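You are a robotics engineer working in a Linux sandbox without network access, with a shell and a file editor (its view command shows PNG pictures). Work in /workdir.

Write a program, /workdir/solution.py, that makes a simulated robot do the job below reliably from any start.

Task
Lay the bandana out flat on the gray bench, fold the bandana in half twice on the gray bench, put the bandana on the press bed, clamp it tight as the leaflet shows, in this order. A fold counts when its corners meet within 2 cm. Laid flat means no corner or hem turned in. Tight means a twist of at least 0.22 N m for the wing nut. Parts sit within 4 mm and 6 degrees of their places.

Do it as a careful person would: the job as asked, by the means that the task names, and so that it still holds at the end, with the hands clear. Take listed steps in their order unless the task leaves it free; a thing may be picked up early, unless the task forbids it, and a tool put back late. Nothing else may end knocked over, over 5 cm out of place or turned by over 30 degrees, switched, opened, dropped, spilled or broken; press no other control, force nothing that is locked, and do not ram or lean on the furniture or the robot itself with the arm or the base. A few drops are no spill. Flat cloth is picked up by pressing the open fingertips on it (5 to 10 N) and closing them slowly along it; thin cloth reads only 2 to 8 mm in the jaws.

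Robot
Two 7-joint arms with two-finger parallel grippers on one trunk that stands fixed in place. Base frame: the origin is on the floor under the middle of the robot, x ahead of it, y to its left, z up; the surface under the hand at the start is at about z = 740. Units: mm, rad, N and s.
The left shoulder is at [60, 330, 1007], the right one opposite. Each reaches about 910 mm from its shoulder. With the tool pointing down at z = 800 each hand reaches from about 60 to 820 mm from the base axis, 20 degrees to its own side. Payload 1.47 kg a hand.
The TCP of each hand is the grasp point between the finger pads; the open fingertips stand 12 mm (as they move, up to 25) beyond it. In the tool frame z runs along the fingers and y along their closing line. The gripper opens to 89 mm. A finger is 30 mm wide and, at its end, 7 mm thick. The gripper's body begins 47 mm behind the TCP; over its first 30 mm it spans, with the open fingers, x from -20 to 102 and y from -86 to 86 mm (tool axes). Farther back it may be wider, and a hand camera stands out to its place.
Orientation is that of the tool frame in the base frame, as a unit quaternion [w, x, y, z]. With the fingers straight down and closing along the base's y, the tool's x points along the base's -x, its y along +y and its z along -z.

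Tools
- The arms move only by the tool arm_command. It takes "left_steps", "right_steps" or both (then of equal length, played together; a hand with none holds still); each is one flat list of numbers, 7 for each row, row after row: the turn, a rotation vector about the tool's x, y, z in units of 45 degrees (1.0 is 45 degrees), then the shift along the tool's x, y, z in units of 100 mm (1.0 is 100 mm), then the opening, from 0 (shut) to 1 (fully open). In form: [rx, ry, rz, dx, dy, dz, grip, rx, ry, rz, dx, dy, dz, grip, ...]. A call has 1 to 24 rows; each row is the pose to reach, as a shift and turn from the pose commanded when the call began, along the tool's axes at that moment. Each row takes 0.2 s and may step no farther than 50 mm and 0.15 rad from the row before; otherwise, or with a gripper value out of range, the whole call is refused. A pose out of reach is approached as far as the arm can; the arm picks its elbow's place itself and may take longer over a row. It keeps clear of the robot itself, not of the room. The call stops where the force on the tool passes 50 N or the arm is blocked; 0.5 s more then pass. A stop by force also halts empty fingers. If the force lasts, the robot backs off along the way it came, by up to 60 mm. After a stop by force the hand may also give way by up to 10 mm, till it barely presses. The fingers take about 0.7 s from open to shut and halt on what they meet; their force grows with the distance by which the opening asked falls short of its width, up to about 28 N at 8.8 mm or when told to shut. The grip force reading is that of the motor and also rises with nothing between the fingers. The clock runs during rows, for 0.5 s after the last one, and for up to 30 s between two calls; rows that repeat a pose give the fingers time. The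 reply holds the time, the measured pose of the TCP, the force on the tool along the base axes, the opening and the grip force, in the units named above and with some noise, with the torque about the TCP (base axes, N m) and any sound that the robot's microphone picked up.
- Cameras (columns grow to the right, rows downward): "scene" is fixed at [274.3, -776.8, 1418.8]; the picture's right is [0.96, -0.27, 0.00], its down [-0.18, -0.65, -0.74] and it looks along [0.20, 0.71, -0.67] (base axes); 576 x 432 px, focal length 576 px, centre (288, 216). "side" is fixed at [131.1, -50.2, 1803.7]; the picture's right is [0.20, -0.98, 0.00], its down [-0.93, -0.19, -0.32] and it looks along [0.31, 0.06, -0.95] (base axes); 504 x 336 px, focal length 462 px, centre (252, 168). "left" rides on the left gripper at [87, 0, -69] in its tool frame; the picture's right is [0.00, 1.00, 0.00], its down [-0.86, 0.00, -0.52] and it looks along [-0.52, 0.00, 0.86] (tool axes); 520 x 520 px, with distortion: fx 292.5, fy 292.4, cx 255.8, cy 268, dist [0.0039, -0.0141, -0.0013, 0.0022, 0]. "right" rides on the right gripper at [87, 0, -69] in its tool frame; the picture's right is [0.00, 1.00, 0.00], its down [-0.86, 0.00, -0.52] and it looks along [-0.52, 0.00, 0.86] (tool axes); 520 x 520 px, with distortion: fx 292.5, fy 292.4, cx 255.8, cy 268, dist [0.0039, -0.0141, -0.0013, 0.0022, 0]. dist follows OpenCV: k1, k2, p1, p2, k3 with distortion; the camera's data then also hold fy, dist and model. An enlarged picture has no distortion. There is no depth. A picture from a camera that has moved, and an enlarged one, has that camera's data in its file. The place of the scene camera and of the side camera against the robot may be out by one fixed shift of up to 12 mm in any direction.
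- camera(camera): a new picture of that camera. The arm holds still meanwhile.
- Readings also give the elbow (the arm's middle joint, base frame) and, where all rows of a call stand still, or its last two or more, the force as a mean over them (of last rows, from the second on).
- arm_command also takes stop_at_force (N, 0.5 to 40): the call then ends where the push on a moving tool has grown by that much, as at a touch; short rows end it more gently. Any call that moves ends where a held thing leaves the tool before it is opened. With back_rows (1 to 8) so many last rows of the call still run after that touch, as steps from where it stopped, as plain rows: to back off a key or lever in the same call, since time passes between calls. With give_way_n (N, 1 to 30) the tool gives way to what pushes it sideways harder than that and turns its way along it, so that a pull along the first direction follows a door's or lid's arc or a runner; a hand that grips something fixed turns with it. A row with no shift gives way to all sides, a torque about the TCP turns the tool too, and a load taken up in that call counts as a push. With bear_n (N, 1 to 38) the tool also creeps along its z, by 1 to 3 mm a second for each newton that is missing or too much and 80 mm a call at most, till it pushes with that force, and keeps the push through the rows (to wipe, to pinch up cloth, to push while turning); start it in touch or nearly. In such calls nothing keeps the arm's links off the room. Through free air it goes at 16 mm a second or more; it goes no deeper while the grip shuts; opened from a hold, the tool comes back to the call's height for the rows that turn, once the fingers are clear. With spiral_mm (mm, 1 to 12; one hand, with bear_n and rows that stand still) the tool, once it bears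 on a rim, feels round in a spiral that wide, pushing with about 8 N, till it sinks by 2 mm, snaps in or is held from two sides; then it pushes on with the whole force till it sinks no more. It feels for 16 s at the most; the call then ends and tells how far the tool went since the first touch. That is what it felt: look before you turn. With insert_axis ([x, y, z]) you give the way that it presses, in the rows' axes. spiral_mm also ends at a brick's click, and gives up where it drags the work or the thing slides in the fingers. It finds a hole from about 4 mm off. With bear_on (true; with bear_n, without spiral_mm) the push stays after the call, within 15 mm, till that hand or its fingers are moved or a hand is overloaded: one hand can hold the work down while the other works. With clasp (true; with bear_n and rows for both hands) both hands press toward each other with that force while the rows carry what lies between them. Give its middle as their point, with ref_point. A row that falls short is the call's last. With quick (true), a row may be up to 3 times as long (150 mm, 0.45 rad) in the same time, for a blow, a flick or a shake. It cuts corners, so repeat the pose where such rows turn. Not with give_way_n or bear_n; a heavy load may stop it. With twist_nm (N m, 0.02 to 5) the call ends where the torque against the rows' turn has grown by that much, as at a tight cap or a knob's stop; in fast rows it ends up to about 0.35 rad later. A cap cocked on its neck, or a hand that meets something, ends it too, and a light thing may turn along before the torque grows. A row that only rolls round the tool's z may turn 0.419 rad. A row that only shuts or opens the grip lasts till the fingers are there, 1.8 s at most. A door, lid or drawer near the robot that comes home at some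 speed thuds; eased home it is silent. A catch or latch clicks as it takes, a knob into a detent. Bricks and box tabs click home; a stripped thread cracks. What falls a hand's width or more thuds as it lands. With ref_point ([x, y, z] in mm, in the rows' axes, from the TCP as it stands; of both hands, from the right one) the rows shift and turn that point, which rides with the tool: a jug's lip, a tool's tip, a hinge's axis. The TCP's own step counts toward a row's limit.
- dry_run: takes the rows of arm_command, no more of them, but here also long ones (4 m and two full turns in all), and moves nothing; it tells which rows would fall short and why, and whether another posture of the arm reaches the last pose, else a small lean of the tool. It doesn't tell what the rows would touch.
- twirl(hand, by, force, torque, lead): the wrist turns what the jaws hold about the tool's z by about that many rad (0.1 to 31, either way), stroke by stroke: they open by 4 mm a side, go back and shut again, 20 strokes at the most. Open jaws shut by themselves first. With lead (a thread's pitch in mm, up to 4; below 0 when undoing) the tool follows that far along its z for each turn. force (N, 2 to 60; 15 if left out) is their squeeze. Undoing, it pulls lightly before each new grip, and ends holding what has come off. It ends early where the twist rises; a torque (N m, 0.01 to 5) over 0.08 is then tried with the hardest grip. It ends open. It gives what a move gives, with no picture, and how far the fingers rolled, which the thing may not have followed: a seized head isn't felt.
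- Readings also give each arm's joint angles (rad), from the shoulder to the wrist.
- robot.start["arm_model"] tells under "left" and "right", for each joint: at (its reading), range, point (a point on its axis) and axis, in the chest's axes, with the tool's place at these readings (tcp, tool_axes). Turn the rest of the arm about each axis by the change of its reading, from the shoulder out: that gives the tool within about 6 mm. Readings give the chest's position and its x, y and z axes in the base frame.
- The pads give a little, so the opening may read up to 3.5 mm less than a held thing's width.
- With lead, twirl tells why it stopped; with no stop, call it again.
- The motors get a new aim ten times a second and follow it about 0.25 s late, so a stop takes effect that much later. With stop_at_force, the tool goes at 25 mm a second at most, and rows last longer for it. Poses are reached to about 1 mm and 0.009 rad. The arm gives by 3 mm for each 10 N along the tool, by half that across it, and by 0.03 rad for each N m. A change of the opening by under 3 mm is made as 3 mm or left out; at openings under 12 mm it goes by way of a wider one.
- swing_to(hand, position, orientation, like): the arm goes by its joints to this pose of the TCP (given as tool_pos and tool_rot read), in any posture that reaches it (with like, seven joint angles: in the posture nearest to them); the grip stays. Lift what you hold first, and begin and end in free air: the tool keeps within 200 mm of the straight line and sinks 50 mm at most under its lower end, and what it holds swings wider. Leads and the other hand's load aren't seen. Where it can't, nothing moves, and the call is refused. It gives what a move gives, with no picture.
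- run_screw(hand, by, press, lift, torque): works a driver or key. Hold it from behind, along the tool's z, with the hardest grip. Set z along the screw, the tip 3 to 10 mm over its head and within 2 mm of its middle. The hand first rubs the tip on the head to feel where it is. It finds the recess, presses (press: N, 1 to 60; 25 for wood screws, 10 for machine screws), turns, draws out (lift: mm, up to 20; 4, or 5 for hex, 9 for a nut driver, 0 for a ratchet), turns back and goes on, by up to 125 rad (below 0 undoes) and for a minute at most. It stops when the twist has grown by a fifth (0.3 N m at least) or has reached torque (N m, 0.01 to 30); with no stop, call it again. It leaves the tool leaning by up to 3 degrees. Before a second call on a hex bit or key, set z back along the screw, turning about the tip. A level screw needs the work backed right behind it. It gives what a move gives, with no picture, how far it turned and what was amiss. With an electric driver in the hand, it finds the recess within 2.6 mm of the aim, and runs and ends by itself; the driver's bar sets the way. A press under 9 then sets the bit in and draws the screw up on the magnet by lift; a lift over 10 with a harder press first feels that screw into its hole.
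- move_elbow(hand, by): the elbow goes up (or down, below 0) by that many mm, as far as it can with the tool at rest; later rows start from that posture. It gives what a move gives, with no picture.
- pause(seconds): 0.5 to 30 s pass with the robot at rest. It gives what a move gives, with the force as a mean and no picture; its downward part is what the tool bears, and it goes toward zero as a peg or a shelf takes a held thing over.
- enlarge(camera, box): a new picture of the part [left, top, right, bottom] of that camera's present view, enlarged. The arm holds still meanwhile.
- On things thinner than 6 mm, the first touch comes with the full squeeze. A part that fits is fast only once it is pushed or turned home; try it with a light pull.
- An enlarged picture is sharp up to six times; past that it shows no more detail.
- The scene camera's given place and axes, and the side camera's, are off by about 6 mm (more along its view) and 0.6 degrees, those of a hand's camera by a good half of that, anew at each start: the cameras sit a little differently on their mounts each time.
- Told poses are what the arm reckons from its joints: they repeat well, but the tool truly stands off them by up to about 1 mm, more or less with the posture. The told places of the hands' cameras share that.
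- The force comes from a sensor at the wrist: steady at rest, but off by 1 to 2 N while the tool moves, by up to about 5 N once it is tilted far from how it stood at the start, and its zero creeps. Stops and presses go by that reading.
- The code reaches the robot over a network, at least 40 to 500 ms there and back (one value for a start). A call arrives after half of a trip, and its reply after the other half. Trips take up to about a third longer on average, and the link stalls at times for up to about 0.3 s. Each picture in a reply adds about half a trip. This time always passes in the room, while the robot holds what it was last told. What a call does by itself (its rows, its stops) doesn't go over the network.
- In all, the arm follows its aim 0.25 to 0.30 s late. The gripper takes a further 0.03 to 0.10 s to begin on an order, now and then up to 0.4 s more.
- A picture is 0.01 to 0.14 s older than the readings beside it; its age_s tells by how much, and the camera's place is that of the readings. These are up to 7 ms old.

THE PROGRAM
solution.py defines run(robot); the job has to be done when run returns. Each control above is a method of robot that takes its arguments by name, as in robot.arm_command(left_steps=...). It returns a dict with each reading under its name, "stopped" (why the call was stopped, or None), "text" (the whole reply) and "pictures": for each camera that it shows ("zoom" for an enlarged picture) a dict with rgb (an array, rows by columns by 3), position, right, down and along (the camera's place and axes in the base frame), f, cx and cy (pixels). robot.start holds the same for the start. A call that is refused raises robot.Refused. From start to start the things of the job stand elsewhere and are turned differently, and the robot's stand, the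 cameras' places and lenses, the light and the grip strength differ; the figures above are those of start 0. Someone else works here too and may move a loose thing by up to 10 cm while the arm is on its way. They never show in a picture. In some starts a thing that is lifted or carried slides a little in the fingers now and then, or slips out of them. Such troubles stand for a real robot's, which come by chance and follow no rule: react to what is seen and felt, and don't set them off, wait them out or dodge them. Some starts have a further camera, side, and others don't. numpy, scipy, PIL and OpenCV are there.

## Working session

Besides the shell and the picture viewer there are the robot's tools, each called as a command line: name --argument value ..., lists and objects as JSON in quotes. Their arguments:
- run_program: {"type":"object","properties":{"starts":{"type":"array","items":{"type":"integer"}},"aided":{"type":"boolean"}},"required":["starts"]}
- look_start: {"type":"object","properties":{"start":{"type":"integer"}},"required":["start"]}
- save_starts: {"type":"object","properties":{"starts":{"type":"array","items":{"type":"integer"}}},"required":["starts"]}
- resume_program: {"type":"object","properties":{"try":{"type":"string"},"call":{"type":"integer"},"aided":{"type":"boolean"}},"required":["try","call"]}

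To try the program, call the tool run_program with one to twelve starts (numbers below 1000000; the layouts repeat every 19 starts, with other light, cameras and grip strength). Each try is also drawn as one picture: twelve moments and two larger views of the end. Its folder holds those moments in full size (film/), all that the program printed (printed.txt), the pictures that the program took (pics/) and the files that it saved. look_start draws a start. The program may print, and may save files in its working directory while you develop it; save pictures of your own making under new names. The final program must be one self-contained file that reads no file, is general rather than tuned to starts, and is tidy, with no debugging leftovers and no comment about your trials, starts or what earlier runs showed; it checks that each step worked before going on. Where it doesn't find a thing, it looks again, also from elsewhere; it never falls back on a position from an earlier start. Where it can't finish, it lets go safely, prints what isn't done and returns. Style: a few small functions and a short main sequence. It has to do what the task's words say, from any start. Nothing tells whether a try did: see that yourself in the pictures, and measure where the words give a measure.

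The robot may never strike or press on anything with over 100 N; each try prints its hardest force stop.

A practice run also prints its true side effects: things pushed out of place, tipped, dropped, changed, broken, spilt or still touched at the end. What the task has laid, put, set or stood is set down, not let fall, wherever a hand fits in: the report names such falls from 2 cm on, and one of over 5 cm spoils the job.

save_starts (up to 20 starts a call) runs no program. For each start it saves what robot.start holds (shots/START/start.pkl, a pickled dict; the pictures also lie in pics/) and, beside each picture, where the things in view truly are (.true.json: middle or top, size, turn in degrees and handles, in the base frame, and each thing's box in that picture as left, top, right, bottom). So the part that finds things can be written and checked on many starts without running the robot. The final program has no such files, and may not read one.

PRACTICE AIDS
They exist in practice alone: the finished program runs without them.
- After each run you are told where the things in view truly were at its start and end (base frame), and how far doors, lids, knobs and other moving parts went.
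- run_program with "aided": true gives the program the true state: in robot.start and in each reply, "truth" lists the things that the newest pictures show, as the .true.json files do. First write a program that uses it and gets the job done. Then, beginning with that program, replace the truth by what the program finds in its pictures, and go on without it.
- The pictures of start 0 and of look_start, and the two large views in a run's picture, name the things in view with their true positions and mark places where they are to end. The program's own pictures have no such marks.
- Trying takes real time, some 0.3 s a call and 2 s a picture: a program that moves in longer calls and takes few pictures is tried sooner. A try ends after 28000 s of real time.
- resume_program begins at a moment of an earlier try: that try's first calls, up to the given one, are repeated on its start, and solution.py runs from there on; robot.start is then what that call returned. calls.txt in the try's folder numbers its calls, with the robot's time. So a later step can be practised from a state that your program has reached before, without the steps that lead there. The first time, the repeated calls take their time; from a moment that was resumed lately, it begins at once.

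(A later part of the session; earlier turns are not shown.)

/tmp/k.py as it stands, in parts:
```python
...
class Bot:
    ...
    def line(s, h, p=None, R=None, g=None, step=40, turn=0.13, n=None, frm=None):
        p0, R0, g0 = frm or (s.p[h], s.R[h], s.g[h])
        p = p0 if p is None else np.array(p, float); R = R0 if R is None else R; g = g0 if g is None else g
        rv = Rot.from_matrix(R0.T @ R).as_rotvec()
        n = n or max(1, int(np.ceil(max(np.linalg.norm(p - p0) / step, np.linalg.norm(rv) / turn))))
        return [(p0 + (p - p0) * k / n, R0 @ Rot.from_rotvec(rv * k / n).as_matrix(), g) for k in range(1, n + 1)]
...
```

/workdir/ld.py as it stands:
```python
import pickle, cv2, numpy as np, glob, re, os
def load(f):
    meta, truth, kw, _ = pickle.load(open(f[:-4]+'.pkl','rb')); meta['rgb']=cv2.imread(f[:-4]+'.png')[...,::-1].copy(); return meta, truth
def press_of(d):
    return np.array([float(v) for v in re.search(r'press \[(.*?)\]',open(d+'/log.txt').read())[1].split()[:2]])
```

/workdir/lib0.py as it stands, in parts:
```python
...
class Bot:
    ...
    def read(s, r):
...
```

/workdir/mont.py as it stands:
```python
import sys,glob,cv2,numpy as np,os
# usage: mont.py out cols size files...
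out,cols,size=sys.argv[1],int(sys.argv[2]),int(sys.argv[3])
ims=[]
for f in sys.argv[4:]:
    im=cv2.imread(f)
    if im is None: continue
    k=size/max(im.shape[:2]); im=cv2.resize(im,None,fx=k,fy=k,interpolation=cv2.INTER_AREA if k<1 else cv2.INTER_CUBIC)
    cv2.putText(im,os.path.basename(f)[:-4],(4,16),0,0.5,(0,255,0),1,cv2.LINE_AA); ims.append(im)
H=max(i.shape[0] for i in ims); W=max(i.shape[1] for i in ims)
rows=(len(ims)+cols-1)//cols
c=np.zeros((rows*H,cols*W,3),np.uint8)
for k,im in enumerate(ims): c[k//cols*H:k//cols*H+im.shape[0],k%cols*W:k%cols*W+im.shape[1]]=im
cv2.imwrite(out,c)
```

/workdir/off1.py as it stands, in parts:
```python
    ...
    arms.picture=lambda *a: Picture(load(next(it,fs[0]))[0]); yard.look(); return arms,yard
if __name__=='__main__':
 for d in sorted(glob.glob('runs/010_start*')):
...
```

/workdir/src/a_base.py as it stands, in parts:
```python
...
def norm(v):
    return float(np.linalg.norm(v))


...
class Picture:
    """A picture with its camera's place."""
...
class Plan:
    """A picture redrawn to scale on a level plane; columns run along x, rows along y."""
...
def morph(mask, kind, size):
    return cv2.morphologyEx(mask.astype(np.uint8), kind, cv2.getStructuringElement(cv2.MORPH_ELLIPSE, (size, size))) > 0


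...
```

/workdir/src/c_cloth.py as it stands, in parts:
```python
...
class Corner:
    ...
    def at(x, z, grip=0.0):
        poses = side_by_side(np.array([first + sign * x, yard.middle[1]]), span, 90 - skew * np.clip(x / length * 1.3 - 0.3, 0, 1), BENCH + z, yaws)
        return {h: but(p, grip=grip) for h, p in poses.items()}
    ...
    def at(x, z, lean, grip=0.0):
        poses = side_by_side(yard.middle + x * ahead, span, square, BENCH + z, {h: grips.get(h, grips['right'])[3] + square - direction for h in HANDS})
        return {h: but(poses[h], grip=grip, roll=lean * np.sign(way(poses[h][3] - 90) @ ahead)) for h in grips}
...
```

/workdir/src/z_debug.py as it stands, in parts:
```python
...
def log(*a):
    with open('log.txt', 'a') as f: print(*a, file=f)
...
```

run_program --starts '[0,3,4,8,12,13,14,18]' --aided true

```text
start 0: the program ran to its end; ended at 93 s after 51 calls; force stops 0; side effects: none; picture: runs/026_start0/film.png
truly, at the start (base frame, mm): bandana middle [508.0, 29.0, 767.0], its own corners [[420.0, 99.0, 741.0], [506.0, 31.0, 741.0], [565.0, -64.0, 741.0], [513.0, 75.0, 779.0]], 17% lying open; gray bench top [618.0, -10.0, 740.0], turned -90.0 degrees; press bed top [433.0, -335.0, 756.0], turned -90.0 degrees; diamond resist plate middle [438.0, 283.0, 770.0], turned -85.0 degrees; pressure puck middle [319.0, 211.0, 757.0], turned -85.0 degrees; clamp bar middle [425.0, 417.0, 762.0], turned -85.0 degrees; stop collar middle [347.0, 345.0, 757.0], turned -85.0 degrees; steel washer middle [528.0, 230.0, 757.0], turned -85.0 degrees; stop collar middle [516.0, 360.0, 757.0], turned -85.0 degrees; steel washer middle [587.0, 236.0, 757.0], turned -85.0 degrees; wing nut middle [244.0, 289.0, 748.0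], turned 0.0 degrees; wing nut middle [663.0, 260.0, 748.0], turned 60.0 degrees; press parts board middle [434.0, 317.0, 750.0], turned -85.0 degrees; shibori press middle [433.0, -335.0, 782.0], turned -90.0 degrees; press leaflet middle [770.0, -76.0, 873.0], turned -75.0 degrees
truly, at the end (base frame, mm): bandana middle [508.0, 29.0, 767.0], its own corners [[420.0, 99.0, 741.0], [506.0, 31.0, 741.0], [565.0, -64.0, 741.0], [513.0, 75.0, 779.0]], 17% lying open; gray bench top [618.0, -10.0, 740.0], turned -90.0 degrees; press bed top [433.0, -335.0, 756.0], turned -90.0 degrees; diamond resist plate middle [438.0, 283.0, 770.0], turned -85.0 degrees; pressure puck middle [319.0, 211.0, 757.0], turned -85.0 degrees; clamp bar middle [425.0, 417.0, 762.0], turned -85.0 degrees; stop collar middle [347.0, 345.0, 757.0], turned -85.0 degrees; steel washer middle [528.0, 230.0, 757.0], turned -85.0 degrees; stop collar middle [516.0, 360.0, 757.0], turned -85.0 degrees; steel washer middle [587.0, 236.0, 757.0], turned -85.0 degrees; wing nut middle [244.0, 289.0, 748.0], turned 0.0 degrees; wing nut middle [663.0, 260.0, 748.0], turned 60.0 degrees; press parts board middle [434.0, 317.0, 750.0], turned -85.0 degrees; shibori press middle [433.0, -335.0, 782.0], turned -90.0 degrees; press leaflet middle [770.0, -76.0, 873.0], turned -75.0 degrees

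start 3: the program ran to its end; ended at 84 s after 51 calls; force stops 0; side effects: none; picture: runs/026_start3/film.png
truly, at the start (base frame, mm): bandana middle [487.0, 83.0, 767.0], its own corners [[382.0, 121.0, 741.0], [480.0, 81.0, 741.0], [556.0, 15.0, 741.0], [483.0, 125.0, 792.0]], 16% lying open; gray bench top [668.0, 40.0, 740.0], turned -90.0 degrees; press bed top [483.0, -285.0, 756.0], turned -90.0 degrees; diamond resist plate middle [483.0, 330.0, 770.0], turned -90.0 degrees; pressure puck middle [358.0, 270.0, 757.0], turned -90.0 degrees; clamp bar middle [515.0, 496.0, 757.0], turned 103.0 degrees; stop collar middle [398.0, 400.0, 757.0], turned -90.0 degrees; steel washer middle [568.0, 270.0, 757.0], turned -90.0 degrees; stop collar middle [568.0, 400.0, 757.0], turned -90.0 degrees; steel washer middle [628.0, 270.0, 757.0], turned -90.0 degrees; wing nut middle [308.0, 307.0, 756.0], turned 86.0 degrees; wing nut middle [765.0, 291.0, 748.0], turned 41.0 degrees; shibori press middle [483.0, -285.0, 782.0], turned -90.0 degrees; press parts board middle [483.0, 365.0, 750.0], turned -90.0 degrees; press leaflet middle [792.0, -1.0, 873.0], turned -82.0 degrees
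truly, at the end (base frame, mm): bandana middle [487.0, 83.0, 767.0], its own corners [[382.0, 121.0, 741.0], [480.0, 81.0, 741.0], [556.0, 15.0, 741.0], [483.0, 125.0, 792.0]], 16% lying open; gray bench top [668.0, 40.0, 740.0], turned -90.0 degrees; press bed top [483.0, -285.0, 756.0], turned -90.0 degrees; diamond resist plate middle [483.0, 330.0, 770.0], turned -90.0 degrees; pressure puck middle [358.0, 270.0, 757.0], turned -90.0 degrees; clamp bar middle [515.0, 496.0, 757.0], turned 103.0 degrees; stop collar middle [398.0, 400.0, 757.0], turned -90.0 degrees; steel washer middle [568.0, 270.0, 757.0], turned -90.0 degrees; stop collar middle [568.0, 400.0, 757.0], turned -90.0 degrees; steel washer middle [628.0, 270.0, 757.0], turned -90.0 degrees; wing nut middle [308.0, 307.0, 756.0], turned 86.0 degrees; wing nut middle [765.0, 291.0, 748.0], turned 41.0 degrees; press parts board middle [483.0, 365.0, 750.0], turned -90.0 degrees; shibori press middle [483.0, -285.0, 782.0], turned -90.0 degrees; press leaflet middle [792.0, -1.0, 873.0], turned -82.0 degrees

start 4: the program ran to its end; ended at 72 s after 51 calls; force stops 0; side effects: none; picture: runs/026_start4/film.png
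truly, at the start (base frame, mm): bandana middle [431.0, 85.0, 762.0], its own corners [[334.0, 126.0, 747.0], [402.0, 83.0, 741.0], [537.0, 70.0, 741.0], [411.0, 100.0, 799.0]], 18% lying open; gray bench top [618.0, 90.0, 740.0], turned -90.0 degrees; press bed top [433.0, -235.0, 756.0], turned -90.0 degrees; diamond resist plate middle [416.0, 398.0, 770.0], turned -89.0 degrees; pressure puck middle [293.0, 335.0, 757.0], turned -89.0 degrees; clamp bar middle [359.0, 525.0, 762.0], turned 91.0 degrees; stop collar middle [329.0, 466.0, 757.0], turned -89.0 degrees; steel washer middle [503.0, 340.0, 757.0], turned -89.0 degrees; stop collar middle [499.0, 470.0, 757.0], turned -89.0 degrees; steel washer middle [563.0, 342.0, 757.0], turned -89.0 degrees; wing nut middle [266.0, 464.0, 758.0], turned -89.0 degrees; wing nut middle [647.0, 272.0, 748.0], turned 115.0 degrees; shibori press middle [433.0, -235.0, 782.0], turned -90.0 degrees; press parts board middle [415.0, 433.0, 750.0], turned -89.0 degrees; press leaflet middle [782.0, -29.0, 873.0], turned -96.0 degrees
truly, at the end (base frame, mm): bandana middle [431.0, 85.0, 762.0], its own corners [[334.0, 126.0, 747.0], [402.0, 83.0, 741.0], [537.0, 70.0, 741.0], [411.0, 100.0, 799.0]], 18% lying open; gray bench top [618.0, 90.0, 740.0], turned -90.0 degrees; press bed top [433.0, -235.0, 756.0], turned -90.0 degrees; diamond resist plate middle [416.0, 398.0, 770.0], turned -89.0 degrees; pressure puck middle [293.0, 335.0, 757.0], turned -89.0 degrees; clamp bar middle [359.0, 525.0, 762.0], turned 91.0 degrees; stop collar middle [329.0, 466.0, 757.0], turned -89.0 degrees; steel washer middle [503.0, 340.0, 757.0], turned -89.0 degrees; stop collar middle [499.0, 470.0, 757.0], turned -89.0 degrees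; steel washer middle [563.0, 342.0, 757.0], turned -89.0 degrees; wing nut middle [266.0, 464.0, 758.0], turned -89.0 degrees; wing nut middle [647.0, 272.0, 748.0], turned 115.0 degrees; shibori press middle [433.0, -235.0, 782.0], turned -90.0 degrees; press leaflet middle [782.0, -29.0, 873.0], turned -96.0 degrees; press parts board middle [415.0, 433.0, 750.0], turned -89.0 degrees

start 8: the program ran to its end; ended at 78 s after 51 calls; force stops 0; side effects: none; picture: runs/026_start8/film.png
truly, at the start (base frame, mm): bandana middle [566.0, 159.0, 764.0], its own corners [[467.0, 214.0, 743.0], [559.0, 161.0, 741.0], [671.0, 100.0, 741.0], [546.0, 163.0, 796.0]], 18% lying open; gray bench top [718.0, 190.0, 740.0], turned -90.0 degrees; press bed top [533.0, -135.0, 756.0], turned -90.0 degrees; diamond resist plate middle [528.0, 490.0, 770.0], turned -91.0 degrees; pressure puck middle [354.0, 392.0, 754.0], turned 96.0 degrees; clamp bar middle [531.0, 625.0, 762.0], turned -91.0 degrees; stop collar middle [445.0, 561.0, 757.0], turned -91.0 degrees; steel washer middle [612.0, 428.0, 757.0], turned -91.0 degrees; stop collar middle [615.0, 558.0, 757.0], turned -91.0 degrees; steel washer middle [672.0, 427.0, 757.0], turned -91.0 degrees; wing nut middle [348.0, 533.0, 756.0], turned -107.0 degrees; wing nut middle [763.0, 524.0, 748.0], turned -79.0 degrees; press parts board middle [529.0, 525.0, 750.0], turned -91.0 degrees; shibori press middle [533.0, -135.0, 782.0], turned -90.0 degrees
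truly, at the end (base frame, mm): bandana middle [566.0, 159.0, 764.0], its own corners [[467.0, 214.0, 743.0], [559.0, 161.0, 741.0], [671.0, 100.0, 741.0], [546.0, 163.0, 796.0]], 18% lying open; gray bench top [718.0, 190.0, 740.0], turned -90.0 degrees; press bed top [533.0, -135.0, 756.0], turned -90.0 degrees; diamond resist plate middle [528.0, 490.0, 770.0], turned -91.0 degrees; pressure puck middle [354.0, 392.0, 754.0], turned 96.0 degrees; clamp bar middle [531.0, 625.0, 762.0], turned -91.0 degrees; stop collar middle [445.0, 561.0, 757.0], turned -91.0 degrees; steel washer middle [612.0, 428.0, 757.0], turned -91.0 degrees; stop collar middle [615.0, 558.0, 757.0], turned -91.0 degrees; steel washer middle [672.0, 427.0, 757.0], turned -91.0 degrees; wing nut middle [348.0, 533.0, 756.0], turned -107.0 degrees; wing nut middle [763.0, 524.0, 748.0], turned -79.0 degrees; press parts board middle [529.0, 525.0, 750.0], turned -91.0 degrees; shibori press middle [533.0, -135.0, 782.0], turned -90.0 degrees; press leaflet middle [891.0, 82.0, 873.0], turned -106.0 degrees

start 12: the program ran to its end; ended at 93 s after 51 calls; force stops 0; side effects: none; picture: runs/026_start12/film.png
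truly, at the start (base frame, mm): bandana middle [568.0, 127.0, 766.0], its own corners [[481.0, 193.0, 751.0], [558.0, 133.0, 741.0], [645.0, 76.0, 741.0], [562.0, 153.0, 799.0]], 14% lying open; gray bench top [718.0, 140.0, 740.0], turned -90.0 degrees; press bed top [533.0, -185.0, 756.0], turned -90.0 degrees; diamond resist plate middle [560.0, 468.0, 770.0], turned 89.0 degrees; pressure puck middle [537.0, 344.0, 755.0], turned -99.0 degrees; clamp bar middle [530.0, 580.0, 762.0], turned -96.0 degrees; stop collar middle [438.0, 525.0, 757.0], turned -96.0 degrees; steel washer middle [593.0, 377.0, 757.0], turned -96.0 degrees; stop collar middle [607.0, 506.0, 757.0], turned -96.0 degrees; steel washer middle [652.0, 370.0, 757.0], turned -96.0 degrees; wing nut middle [356.0, 488.0, 756.0], turned 75.0 degrees; wing nut middle [828.0, 383.0, 748.0], turned 114.0 degrees; press parts board middle [519.0, 480.0, 750.0], turned -96.0 degrees; shibori press middle [533.0, -185.0, 782.0], turned -90.0 degrees
truly, at the end (base frame, mm): bandana middle [568.0, 127.0, 766.0], its own corners [[481.0, 193.0, 751.0], [558.0, 133.0, 741.0], [645.0, 76.0, 741.0], [562.0, 153.0, 799.0]], 14% lying open; gray bench top [718.0, 140.0, 740.0], turned -90.0 degrees; press bed top [533.0, -185.0, 756.0], turned -90.0 degrees; diamond resist plate middle [560.0, 468.0, 770.0], turned 89.0 degrees; pressure puck middle [537.0, 344.0, 755.0], turned -99.0 degrees; clamp bar middle [530.0, 580.0, 762.0], turned -96.0 degrees; stop collar middle [438.0, 525.0, 757.0], turned -96.0 degrees; steel washer middle [593.0, 377.0, 757.0], turned -96.0 degrees; stop collar middle [607.0, 506.0, 757.0], turned -96.0 degrees; steel washer middle [652.0, 370.0, 757.0], turned -96.0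 degrees; wing nut middle [356.0, 488.0, 756.0], turned 75.0 degrees; wing nut middle [828.0, 383.0, 748.0], turned 114.0 degrees; shibori press middle [533.0, -185.0, 782.0], turned -90.0 degrees; press leaflet middle [865.0, 26.0, 873.0], turned -92.0 degrees; press parts board middle [519.0, 480.0, 750.0], turned -96.0 degrees

start 13: the program ran to its end; ended at 88 s after 51 calls; force stops 0; side effects: none; picture: runs/026_start13/film.png
truly, at the start (base frame, mm): bandana middle [557.0, 69.0, 762.0], its own corners [[509.0, 167.0, 741.0], [551.0, 86.0, 741.0], [618.0, -32.0, 741.0], [529.0, 105.0, 786.0]], 18% lying open; gray bench top [718.0, 40.0, 740.0], turned -90.0 degrees; press bed top [533.0, -285.0, 756.0], turned -90.0 degrees; diamond resist plate middle [535.0, 311.0, 770.0], turned -94.0 degrees; pressure puck middle [406.0, 261.0, 757.0], turned -94.0 degrees; clamp bar middle [546.0, 445.0, 762.0], turned -94.0 degrees; stop collar middle [456.0, 387.0, 757.0], turned -94.0 degrees; steel washer middle [615.0, 244.0, 757.0], turned -94.0 degrees; stop collar middle [625.0, 374.0, 757.0], turned -94.0 degrees; steel washer middle [675.0, 240.0, 757.0], turned -94.0 degrees; wing nut middle [358.0, 461.0, 750.0], turned -94.0 degrees; wing nut middle [828.0, 396.0, 748.0], turned 145.0 degrees; press parts board middle [538.0, 346.0, 750.0], turned -94.0 degrees; shibori press middle [533.0, -285.0, 782.0], turned -90.0 degrees; press leaflet middle [843.0, -87.0, 873.0], turned -81.0 degrees
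truly, at the end (base frame, mm): bandana middle [557.0, 69.0, 762.0], its own corners [[509.0, 167.0, 741.0], [551.0, 86.0, 741.0], [618.0, -32.0, 741.0], [529.0, 105.0, 786.0]], 18% lying open; gray bench top [718.0, 40.0, 740.0], turned -90.0 degrees; press bed top [533.0, -285.0, 756.0], turned -90.0 degrees; diamond resist plate middle [535.0, 311.0, 770.0], turned -94.0 degrees; pressure puck middle [406.0, 261.0, 757.0], turned -94.0 degrees; clamp bar middle [546.0, 445.0, 762.0], turned -94.0 degrees; stop collar middle [456.0, 387.0, 757.0], turned -94.0 degrees; steel washer middle [615.0, 244.0, 757.0], turned -94.0 degrees; stop collar middle [625.0, 374.0, 757.0], turned -94.0 degrees; steel washer middle [675.0, 240.0, 757.0], turned -94.0 degrees; wing nut middle [358.0, 461.0, 750.0], turned -94.0 degrees; wing nut middle [828.0, 396.0, 748.0], turned 145.0 degrees; press leaflet middle [843.0, -87.0, 873.0], turned -81.0 degrees; press parts board middle [538.0, 346.0, 750.0], turned -94.0 degrees; shibori press middle [533.0, -285.0, 782.0], turned -90.0 degrees

start 14: the program ran to its end; ended at 89 s after 51 calls; force stops 0; side effects: none; picture: runs/026_start14/film.png
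truly, at the start (base frame, mm): bandana middle [439.0, -18.0, 763.0], its own corners [[331.0, 9.0, 741.0], [413.0, 1.0, 741.0], [553.0, -63.0, 741.0], [412.0, 11.0, 781.0]], 18% lying open; gray bench top [668.0, -10.0, 740.0], turned -90.0 degrees; press bed top [483.0, -335.0, 756.0], turned -90.0 degrees; diamond resist plate middle [509.0, 311.0, 770.0], turned -89.0 degrees; pressure puck middle [319.0, 256.0, 754.0], turned -1.0 degrees; clamp bar middle [507.0, 446.0, 762.0], turned -89.0 degrees; stop collar middle [423.0, 379.0, 757.0], turned -89.0 degrees; steel washer middle [595.0, 252.0, 757.0], turned -89.0 degrees; stop collar middle [593.0, 382.0, 757.0], turned -89.0 degrees; steel washer middle [655.0, 253.0, 757.0], turned -89.0 degrees; wing nut middle [295.0, 313.0, 748.0], turned 72.0 degrees; wing nut middle [646.0, 158.0, 748.0], turned -136.0 degrees; press parts board middle [508.0, 346.0, 750.0], turned -89.0 degrees; shibori press middle [483.0, -335.0, 782.0], turned -90.0 degrees; press leaflet middle [830.0, 15.0, 873.0], turned -94.0 degrees
truly, at the end (base frame, mm): bandana middle [439.0, -18.0, 763.0], its own corners [[331.0, 9.0, 741.0], [413.0, 1.0, 741.0], [553.0, -63.0, 741.0], [412.0, 11.0, 781.0]], 18% lying open; gray bench top [668.0, -10.0, 740.0], turned -90.0 degrees; press bed top [483.0, -335.0, 756.0], turned -90.0 degrees; diamond resist plate middle [509.0, 311.0, 770.0], turned -89.0 degrees; pressure puck middle [319.0, 256.0, 754.0], turned -1.0 degrees; clamp bar middle [507.0, 446.0, 762.0], turned -89.0 degrees; stop collar middle [423.0, 379.0, 757.0], turned -89.0 degrees; steel washer middle [595.0, 252.0, 757.0], turned -89.0 degrees; stop collar middle [593.0, 382.0, 757.0], turned -89.0 degrees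; steel washer middle [655.0, 253.0, 757.0], turned -89.0 degrees; wing nut middle [295.0, 313.0, 748.0], turned 72.0 degrees; wing nut middle [646.0, 158.0, 748.0], turned -136.0 degrees; press parts board middle [508.0, 346.0, 750.0], turned -89.0 degrees; shibori press middle [483.0, -335.0, 782.0], turned -90.0 degrees; press leaflet middle [830.0, 15.0, 873.0], turned -94.0 degrees

start 18: the program ran to its end; ended at 85 s after 51 calls; force stops 0; side effects: none; picture: runs/026_start18/film.png
truly, at the start (base frame, mm): bandana middle [471.0, -21.0, 764.0], its own corners [[364.0, 29.0, 750.0], [453.0, -21.0, 741.0], [576.0, -71.0, 741.0], [425.0, -5.0, 792.0]], 18% lying open; gray bench top [618.0, 40.0, 740.0], turned -90.0 degrees; press bed top [433.0, -285.0, 756.0], turned -90.0 degrees; diamond resist plate middle [413.0, 344.0, 770.0], turned -92.0 degrees; pressure puck middle [286.0, 289.0, 757.0], turned -92.0 degrees; clamp bar middle [419.0, 479.0, 762.0], turned -92.0 degrees; stop collar middle [331.0, 417.0, 757.0], turned -92.0 degrees; steel washer middle [496.0, 281.0, 757.0], turned -92.0 degrees; stop collar middle [501.0, 411.0, 757.0], turned -92.0 degrees; steel washer middle [556.0, 279.0, 757.0], turned -92.0 degrees; wing nut middle [369.0, 243.0, 748.0], turned -28.0 degrees; wing nut middle [706.0, 481.0, 748.0], turned 56.0 degrees; shibori press middle [433.0, -285.0, 782.0], turned -90.0 degrees; press parts board middle [415.0, 379.0, 750.0], turned -92.0 degrees; press leaflet middle [750.0, -42.0, 873.0], turned -83.0 degrees
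truly, at the end (base frame, mm): bandana middle [471.0, -21.0, 764.0], its own corners [[364.0, 29.0, 750.0], [453.0, -21.0, 741.0], [576.0, -71.0, 741.0], [425.0, -5.0, 792.0]], 18% lying open; gray bench top [618.0, 40.0, 740.0], turned -90.0 degrees; press bed top [433.0, -285.0, 756.0], turned -90.0 degrees; diamond resist plate middle [413.0, 344.0, 770.0], turned -92.0 degrees; pressure puck middle [286.0, 289.0, 757.0], turned -92.0 degrees; clamp bar middle [419.0, 479.0, 762.0], turned -92.0 degrees; stop collar middle [331.0, 417.0, 757.0], turned -92.0 degrees; steel washer middle [496.0, 281.0, 757.0], turned -92.0 degrees; stop collar middle [501.0, 411.0, 757.0], turned -92.0 degrees; steel washer middle [556.0, 279.0, 757.0], turned -92.0 degrees; wing nut middle [369.0, 243.0, 748.0], turned -28.0 degrees; wing nut middle [706.0, 481.0, 748.0], turned 56.0 degrees; shibori press middle [433.0, -285.0, 782.0], turned -90.0 degrees; press leaflet middle [750.0, -42.0, 873.0], turned -83.0 degrees; press parts board middle [415.0, 379.0, 750.0], turned -92.0 degrees
```

```bash
cd /workdir && grep -E "^stud" runs/026_start0/log.txt && python3 - <<'E'
import re,glob,os
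fs=[]
for s in (0,13):
    d=f'runs/026_start{s}'
    ps=sorted(glob.glob(d+'/p0*.png'))
    fs+=ps[1:5]+ps[11:]
os.system('python3 mont.py v/a.png 8 200 '+' '.join(fs))
E
```

```text
stud [ 293. -335.] -90 [ 293.7 -420.8  890.2  -90.    -0.2   -0.2   89. ] [ 293. -422.  891.  -90.    0.    0.   89.]
stud [ 293. -335.] -270 [ 292.3 -248.6  890.1 -270.3    0.2    0.1   89. ] [ 293. -248.  891. -270.    0.    0.   89.]
stud [ 573. -335.] -90 [ 573.4 -421.7  892.3  -90.2    0.4    0.1   89. ] [ 573. -422.  891.  -90.    0.    0.   89.]
stud [ 573. -335.] -270 [ 573.1 -247.1  891.9 -270.2    0.3    0.2   89. ] [ 573. -248.  891. -270.    0.    0.   89.]
```

View /workdir/v/a.png

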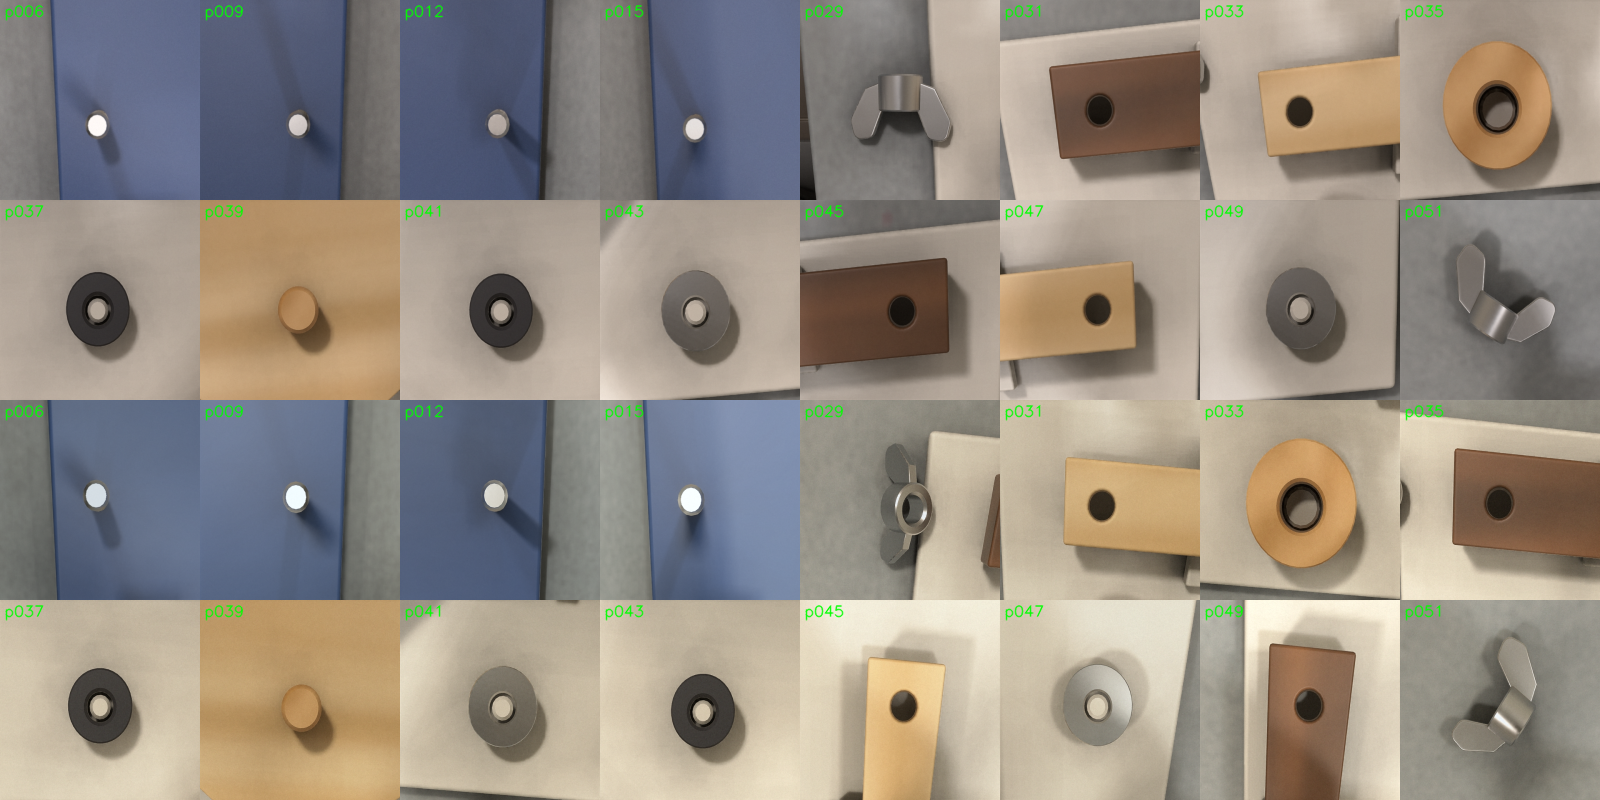

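```bash
cd /workdir && cat > m1.py <<'E'
import re,glob,sys,cv2,numpy as np
exec(open('src/a_base.py').read())
from ld import load
def parts(d):
    for l in open(d+'/log.txt'):
        m=re.match(r'part (\d+) (.*?) \[(.*?)\] ([\d.]+)',l)
        if m: yield int(m[1]),m[2],np.array([float(v) for v in m[3].split()]),float(m[4])
if __name__=='__main__':
  ims=[]
  for s in (0,3,4,8,12,13,14,18):
    d=f'runs/026_start{s}'
    for n,name,xy,z in parts(d):
        if name!='wing nut': continue
        meta,truth=load(f'{d}/p{n:03d}.png'); t=min((t for t in truth if t['name']==name),key=lambda t:norm(t['centre'][:2]-xy))
        p=Plan(Picture(meta),xy,25,t['centre'][2],8); im=p.rgb.clip(0,255).astype(np.uint8)[...,::-1].copy()
        for k in range(0,400,40): cv2.line(im,(k,0),(k,6),(0,255,0)); cv2.line(im,(0,k),(6,k),(0,255,0))
        cv2.putText(im,'%d %d %d z%d'%(s,t['yaw'],t['tilt'],t['centre'][2]),(10,390),0,0.6,(0,255,255),1)
        ims.append(im)
  cv2.imwrite('v/a.png',np.vstack([np.hstack(ims[k:k+4]) for k in range(0,16,4)]))
E
python3 m1.py
```

```text
(no output)
```

View /workdir/v/a.png

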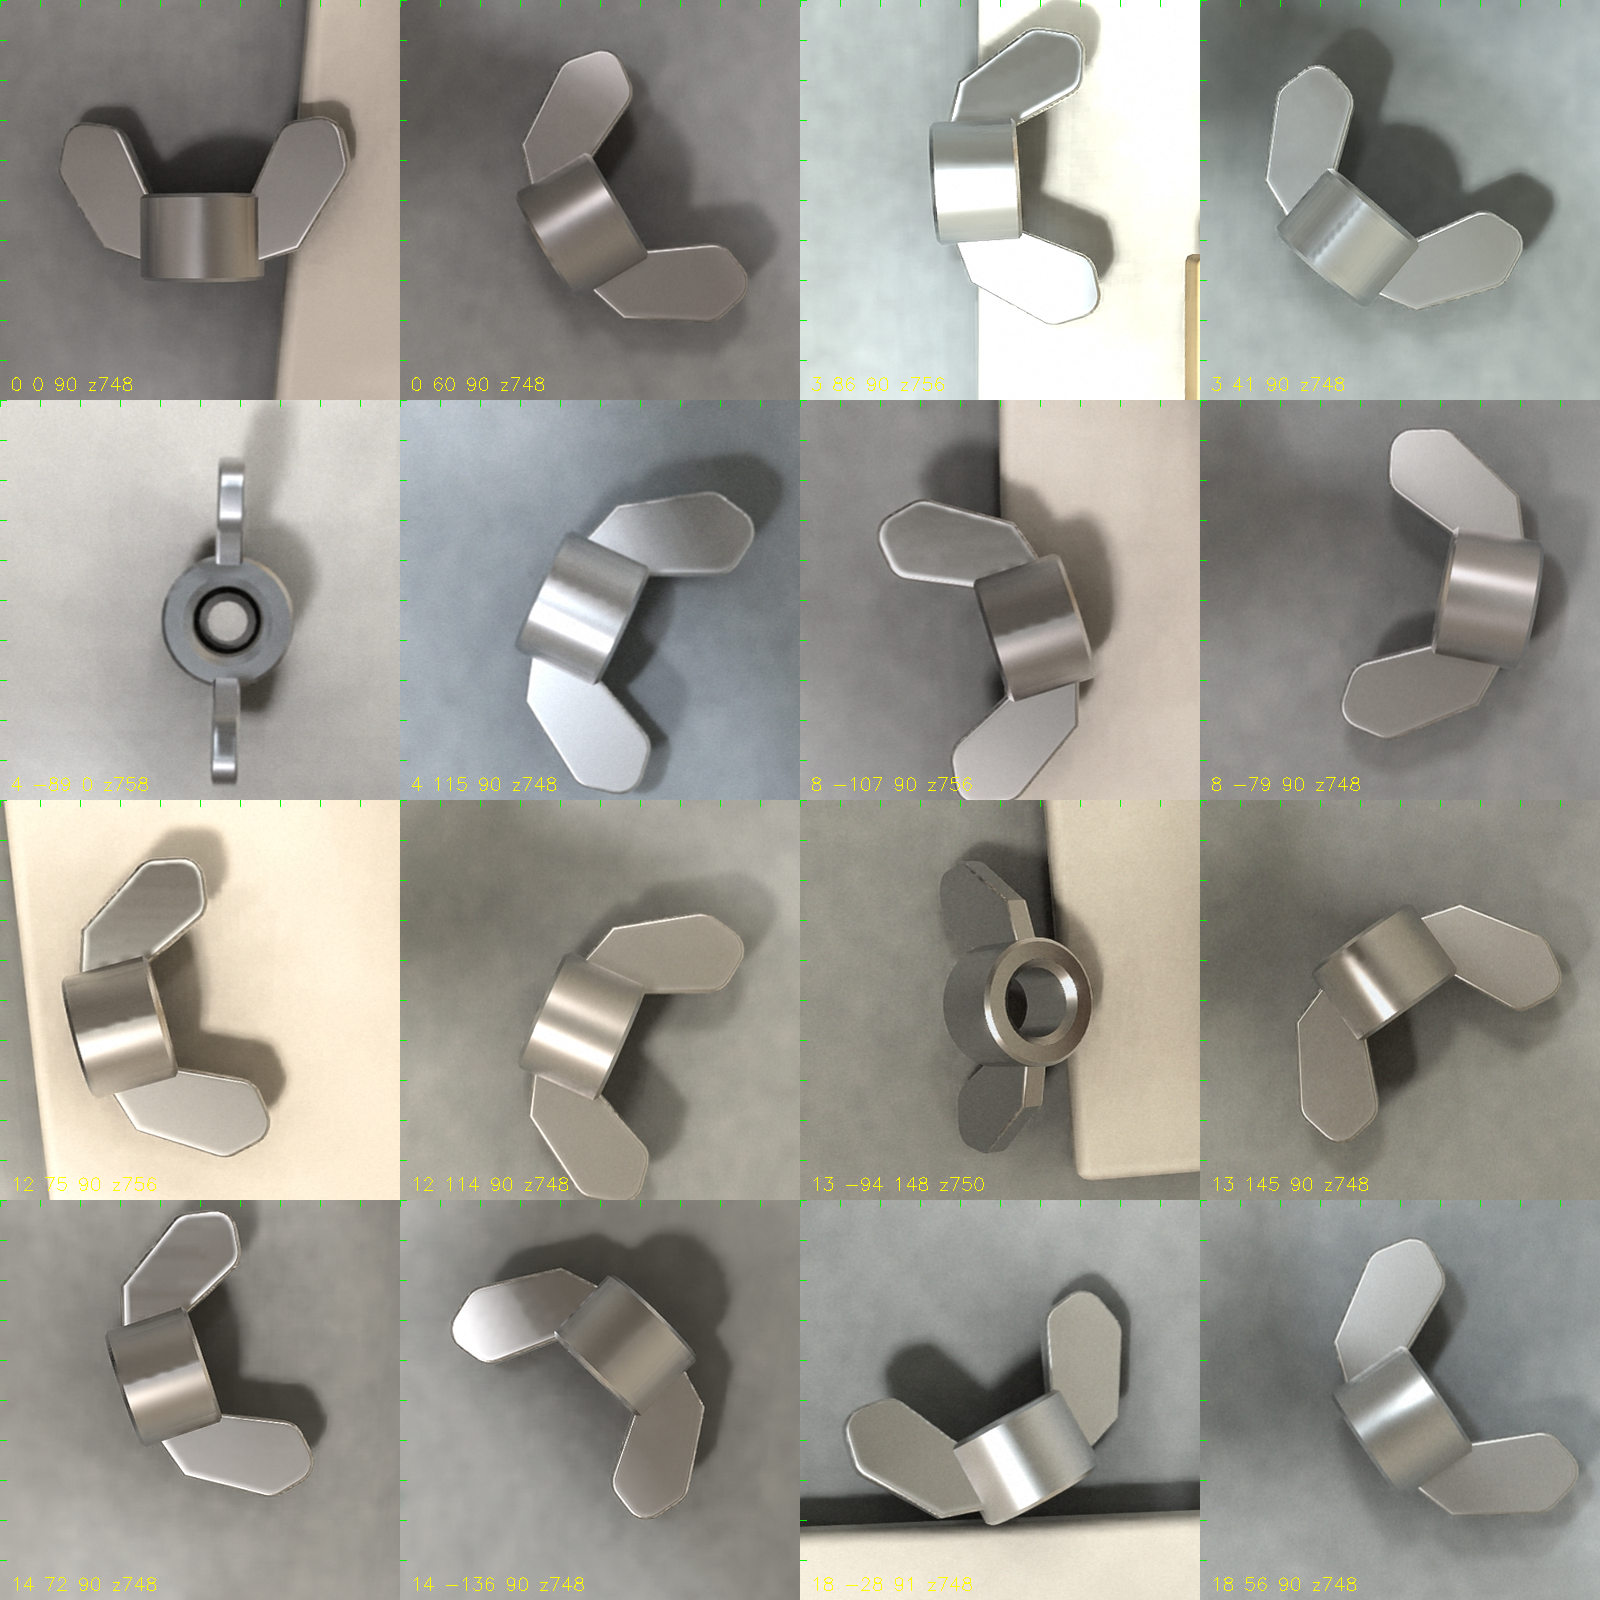

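```bash
cd /workdir && cat > m2.py <<'E'
from m1 import *
ims=[]
for s,yaw in ((18,56),(12,114),(8,-79)):
    d=f'runs/026_start{s}'
    n,name,xy,z=[p for p in parts(d) if p[1]=='wing nut'][-1]
    meta,truth=load(f'{d}/p{n:03d}.png')
    p=Plan(Picture(meta),xy,26,748,10); im=p.rgb.clip(0,255).astype(np.uint8)[...,::-1].copy()
    im=cv2.warpAffine(im,cv2.getRotationMatrix2D((260,260),yaw,1),(520,520))
    for k in range(10,520,50): cv2.line(im,(k,0),(k,520),(0,160,0)); cv2.line(im,(0,k),(520,k),(0,160,0))
    ims.append(im)
cv2.imwrite('v/a.png',np.hstack(ims))
# radial profiles
def rings(meta,xy,z):
    p=Plan(Picture(meta),xy,27,z,8); g=cv2.GaussianBlur(np.log(p.rgb+10),(0,0),1.2)
    gx=cv2.Sobel(g,cv2.CV_32F,1,0); gy=cv2.Sobel(g,cv2.CV_32F,0,1)
    a=np.linspace(0,2*np.pi,90,endpoint=False); rs=np.arange(2,21,0.1)
    def prof(c):
        X=np.float32(c[0]+8*rs[:,None]*np.cos(a)); Y=np.float32(c[1]+8*rs[:,None]*np.sin(a))
        return np.median(np.linalg.norm(cv2.remap(gx,X,Y,1)*np.cos(a)[:,None]+cv2.remap(gy,X,Y,1)*np.sin(a)[:,None],axis=2),axis=1)
    best=max(((x,y) for x in range(216-60,216+61,3) for y in range(216-60,216+61,3)),key=lambda c:(prof(c)**2).sum())
    best=max(((best[0]+x,best[1]+y) for x in np.arange(-3,3.1,.5) for y in np.arange(-3,3.1,.5)),key=lambda c:(prof(c)**2).sum())
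    f=prof(best); pk=[(round(2*rs[i],1),round(float(f[i]),1)) for i in range(1,len(f)-1) if f[i]>f[i-1] and f[i]>=f[i+1] and f[i]>0.12*f.max()]
    return (p.xy(best)-xy).round(1),[(float(a),b) for a,b in pk]
for s in (0,13):
    d=f'runs/026_start{s}'
    for n,name,xy,z in parts(d):
        if name!='wing nut': print(s,name,z,*rings(load(f'{d}/p{n:03d}.png')[0],xy,z))
    L=[np.array([float(v) for v in re.search(r'\[(.*?)\]',l)[1].split()]) for l in open(d+'/log.txt') if l.startswith('stud')]
    for n,xy in zip((6,9,12,15),L): print(s,'stud',xy,*rings(load(f'{d}/p{n:03d}.png')[0],xy,825))
E
python3 m2.py
```

```text
0 clamp bar 770.0 [ 0.  -0.1] [(8.0, 2.9), (8.8, 1.0), (9.8, 1.6)]
0 diamond resist plate 770.0 [-0.8 -0.8] [(8.2, 2.5), (8.8, 2.1)]
0 pressure puck 766.0 [-0.8  0. ] [(10.0, 1.8), (11.8, 2.7), (13.2, 4.9), (14.4, 1.5), (16.6, 0.8), (36.4, 0.7)]
0 stop collar 760.0 [-0.9 -0.3] [(5.0, 1.4), (7.0, 6.2), (8.4, 3.2), (10.8, 1.2), (20.0, 0.8), (21.0, 4.0)]
0 diamond resist plate 783.0 [-0.8 -0.7] [(11.2, 0.9), (13.4, 0.9)]
0 stop collar 760.0 [-0.6 -0.3] [(5.0, 1.5), (7.0, 6.1), (8.4, 3.3), (10.8, 1.1), (20.2, 0.7), (21.0, 3.8)]
0 steel washer 758.0 [-0.8  0. ] [(5.0, 0.6), (7.0, 3.9), (8.6, 3.0), (22.4, 0.5), (23.0, 0.9)]
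0 clamp bar 770.0 [-0.1  0.2] [(8.0, 2.9), (9.6, 1.3)]
0 diamond resist plate 770.0 [-0.8  0. ] [(8.2, 2.0), (9.2, 1.6)]
0 steel washer 758.0 [ 0.1 -0.4] [(5.0, 0.5), (7.0, 3.7), (8.6, 2.9), (9.8, 0.6), (23.0, 1.0)]
0 stud [ 293. -335.] [-1.9 -3.8] [(5.8, 3.1), (7.2, 0.5)]
0 stud [ 293. -335.] [1.  4.6] [(5.8, 2.8), (7.6, 0.8)]
0 stud [ 573. -335.] [-1.5 -3.9] [(5.2, 0.7), (6.6, 2.0), (8.0, 0.3)]
0 stud [ 573. -335.] [0.8 4.9] [(5.8, 2.8), (7.6, 0.8)]
13 diamond resist plate 770.0 [0.1 1.6] [(8.6, 2.5)]
13 pressure puck 766.0 [-0.1  0.1] [(10.0, 2.0), (11.8, 2.8), (13.2, 5.2), (14.2, 1.5), (16.6, 0.7), (36.4, 0.8)]
13 clamp bar 770.0 [-0.3  1.6] [(8.0, 2.3), (9.0, 1.2), (9.8, 1.5)]
13 stop collar 760.0 [0.1 0.8] [(5.0, 1.4), (7.0, 6.4), (8.4, 3.3), (10.8, 1.2), (20.2, 1.0), (21.0, 4.1)]
13 diamond resist plate 783.0 [-0.2  0. ] [(11.2, 0.9), (13.4, 1.0)]
13 steel washer 758.0 [0.1 0.8] [(5.0, 0.7), (7.0, 4.0), (8.8, 2.8), (9.8, 0.5), (22.6, 0.7), (23.2, 0.9)]
13 stop collar 760.0 [0.3 0.4] [(5.0, 1.5), (7.0, 6.5), (8.4, 3.4), (10.8, 1.1), (21.2, 3.9)]
13 diamond resist plate 770.0 [ 0.7 -1.2] [(8.0, 2.3), (9.2, 2.1)]
13 steel washer 758.0 [ 0.9 -0.3] [(5.0, 0.6), (7.0, 2.4), (8.8, 1.2), (9.8, 0.9), (22.6, 0.5), (23.4, 0.5)]
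13 clamp bar 770.0 [ 0.3 -0.8] [(8.0, 2.2), (9.8, 1.6)]
13 stud [ 393. -285.] [-1.2  3.6] [(6.2, 2.9), (8.2, 0.5)]
13 stud [ 393. -285.] [ 2.3 -2.6] [(6.2, 2.8), (8.2, 0.7)]
13 stud [ 673. -285.] [-1.3  3.9] [(6.2, 2.5), (8.2, 1.3)]
13 stud [ 673. -285.] [ 2.2 -2.4] [(6.2, 2.4), (8.2, 0.7)]
```

View /workdir/v/a.png

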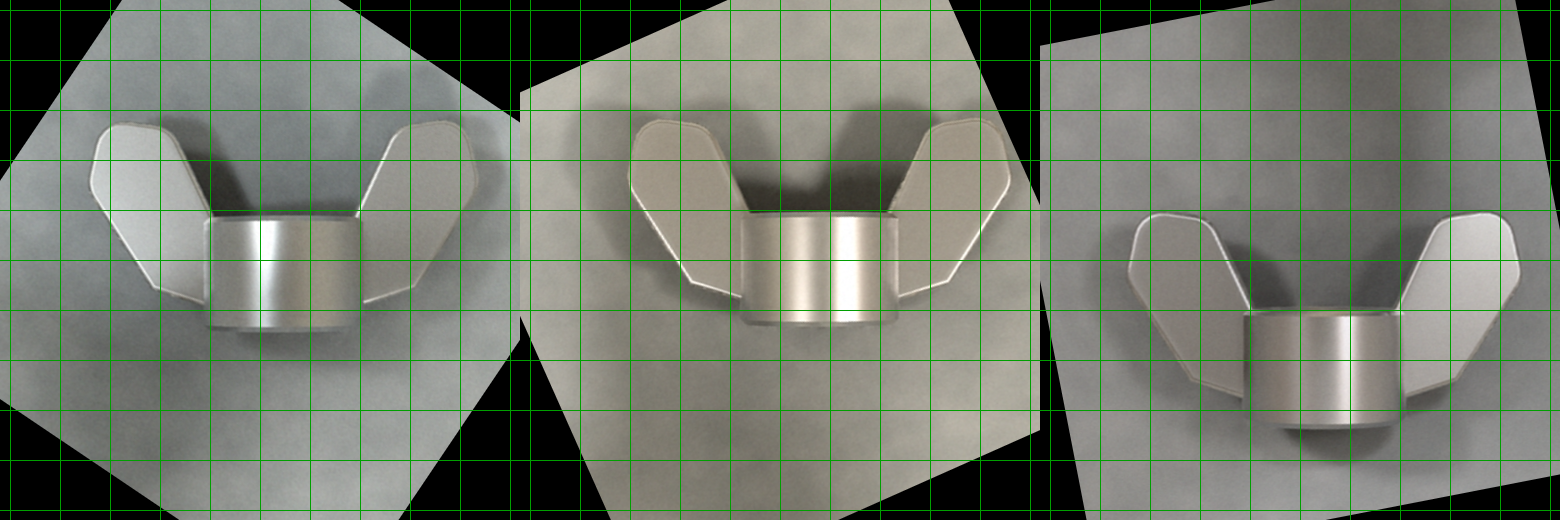

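```bash
cd /workdir && cat > src/d_see.py <<'E'


# ---------------------------------------------------------------- seeing the parts

def circle(diameter):
    return diameter / 2 * np.exp(2j * np.pi * np.linspace(0, 1, 49))


def mirrored(*points):
    line = np.array([complex(x, y) for x, y in points])
    return [line, line.conj()]


LYING = [*mirrored((-7.5, 8), (-5.6, 13), (5, 19.3), (9, 18.5), (10.5, 17), (10.2, 12), (8.8, 10.8), (1, 7.2)),
         *mirrored((-10.5, 0), (-10.5, 8), (1, 8), (1, 0))]
STANDING = [circle(16), circle(9), *mirrored((1.6, 7.5), (1.6, 20), (-1.6, 20), (-1.6, 7.5))]
TOPPLED = [circle(16), circle(8), *mirrored((0, 8), (0, 13), (5, 19))]
# Outlines from above, as lines in the complex plane; a lying nut's wings point along the real axis.
SHAPES = {'stud': [[circle(6), circle(8)]], 'peg': [[circle(11.2), circle(13.4)]], 'hole': [[circle(8.2), circle(9.4)]],
          'collar': [[circle(21), circle(8.4)]], 'washer': [[circle(23), circle(8.8)]], 'puck': [[circle(36.4), circle(13.6)]],
          'nut': [LYING, STANDING, TOPPLED]}


def edge_field(plan, blur):
    """Direction of the edges, as a doubled angle, and how distinct they are."""
    smooth = cv2.GaussianBlur(np.log(plan.rgb.clip(0, 255) + 20), (0, 0), blur)
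    slope = cv2.Sobel(smooth, cv2.CV_32F, 1, 0) + 1j * cv2.Sobel(smooth, cv2.CV_32F, 0, 1)
    power, inside = (abs(slope) ** 2).sum(axis=2), morph(plan.seen, cv2.MORPH_ERODE, 11)
    field = -(slope ** 2).sum(axis=2) / (power + 12 * np.median(power[inside]) + 1e-3) * inside
    return np.float32(np.dstack([field.real, field.imag]))


def stencil(lines, factor):
    half = int(max(abs(line).max() for line in lines) * abs(factor)) + 2
    kernel, total = np.zeros((2 * half + 1, 2 * half + 1), complex), 0
    for line in lines:
        steps = np.diff(line * factor)
        points = (line[:-1] * factor + steps * np.linspace(0.02, 0.98, 25)[:, None]) + half * (1 + 1j)
        np.add.at(kernel, (np.int32(points.imag + 0.5), np.int32(points.real + 0.5)), steps ** 2 / abs(steps) / 25)
        total += abs(steps).sum()
    return np.float32(np.dstack([kernel.real, kernel.imag]) / total)


class Match:
    """The best fit of a kind of part in a plan."""

    def __init__(self, plan, kind, allowed=1.0, sizes=(1.0,), step=8):
        field, self.score = edge_field(plan, 0.5 + 0.25 * plan.scale), -1.0
        for shape in SHAPES[kind]:
            for angle in range(0, 360 if kind == 'nut' else 1, step):
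                for size in sizes:
                    kernel = stencil(shape, plan.scale * size * np.exp(1j * np.radians(angle)))
                    padded = cv2.copyMakeBorder(field, *4 * [len(kernel) // 2], cv2.BORDER_CONSTANT)
                    scores = cv2.GaussianBlur(cv2.matchTemplate(padded, kernel, cv2.TM_CCORR), (0, 0), 0.25 * plan.scale) * allowed
                    _, score, _, pixel = cv2.minMaxLoc(scores)
                    if score > self.score:
                        self.score, self.xy, self.shape, self.angle, self.size = score, plan.xy(pixel), shape, angle, size
E
cat > m3.py <<'E'
from m1 import *
import time
exec(open('src/d_see.py').read())
KIND={'stop collar':'collar','steel washer':'washer','pressure puck':'puck','wing nut':'nut'}
S=(0,3,4,8,12,13,14,18)
def vec(l): return np.array([float(v) for v in re.search(r'\[(.*?)\]',l)[1].split()])
if __name__=='__main__':
 for s in S:
    d=f'runs/026_start{s}'; out=[]
    for k,l in enumerate(l for l in open(d+'/log.txt') if l.startswith('tile')):
        xy=vec(l); meta,truth=load(f'{d}/p{17+2*k:03d}.png'); plan=Plan(Picture(meta),xy,125,753,1.6)
        for name,kind in KIND.items():
            t0=time.time(); m=Match(plan,kind,step=10)
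            ds=[norm(t['centre'][:2]-m.xy) for t in truth if t['name']==name]; inside=[t for t in truth if t['name']==name and abs(t['centre'][:2]-xy).max()<100]
            ok=ds and min(ds)<9
            out.append((kind,ok,bool(inside),round(m.score,2)))
    print(s,*['%s T%s F%.2f M%s |'%(k,[o[3] for o in out if o[0]==k and o[1] and o[2]],max([0]+[o[3] for o in out if o[0]==k and not o[1]]),[o[3] for o in out if o[0]==k and not o[1] and o[2]]) for k in KIND.values()], round(time.time()-t0,2))
E
python3 m3.py; python3 mont.py v/a.png 6 266 runs/026_start{3,12,13}/p0{17,19,21,23,25,27}.png
```

```text
0 collar T[0.9, 0.93] F0.65 M[] | washer T[0.68, 0.9] F0.92 M[] | puck T[0.71] F0.37 M[] | nut T[0.57] F0.64 M[0.64] | 1.91
3 collar T[0.89, 0.92] F0.55 M[] | washer T[0.76, 0.61] F0.94 M[] | puck T[0.75] F0.38 M[] | nut T[0.56] F0.61 M[0.61] | 1.91
4 collar T[0.87, 0.92] F0.48 M[] | washer T[0.5, 0.56] F0.97 M[] | puck T[0.51] F0.41 M[] | nut T[0.46, 0.66] F0.59 M[] | 1.96
8 collar T[0.88, 0.88] F0.53 M[] | washer T[0.57, 0.76] F0.96 M[] | puck T[0.79] F0.37 M[] | nut T[0.52, 0.4, 0.59, 0.74] F0.45 M[] | 2.0
12 collar T[0.89, 0.84] F0.50 M[] | washer T[0.63, 0.58] F0.93 M[] | puck T[0.78] F0.36 M[] | nut T[0.44, 0.44] F0.48 M[] | 1.92
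13 collar T[0.8, 0.86, 0.87] F0.00 M[] | washer T[] F0.92 M[0.91, 0.83] | puck T[0.64] F0.38 M[] | nut T[0.49, 0.58] F0.60 M[] | 2.03
14 collar T[0.9, 0.92] F0.62 M[] | washer T[0.62, 0.8] F0.94 M[] | puck T[0.92] F0.39 M[] | nut T[0.62, 0.66, 0.59] F0.45 M[] | 1.84
18 collar T[0.9, 0.91] F0.52 M[] | washer T[0.56, 0.68] F0.96 M[] | puck T[0.55] F0.37 M[] | nut T[0.57, 0.43] F0.58 M[0.58] | 1.9
```

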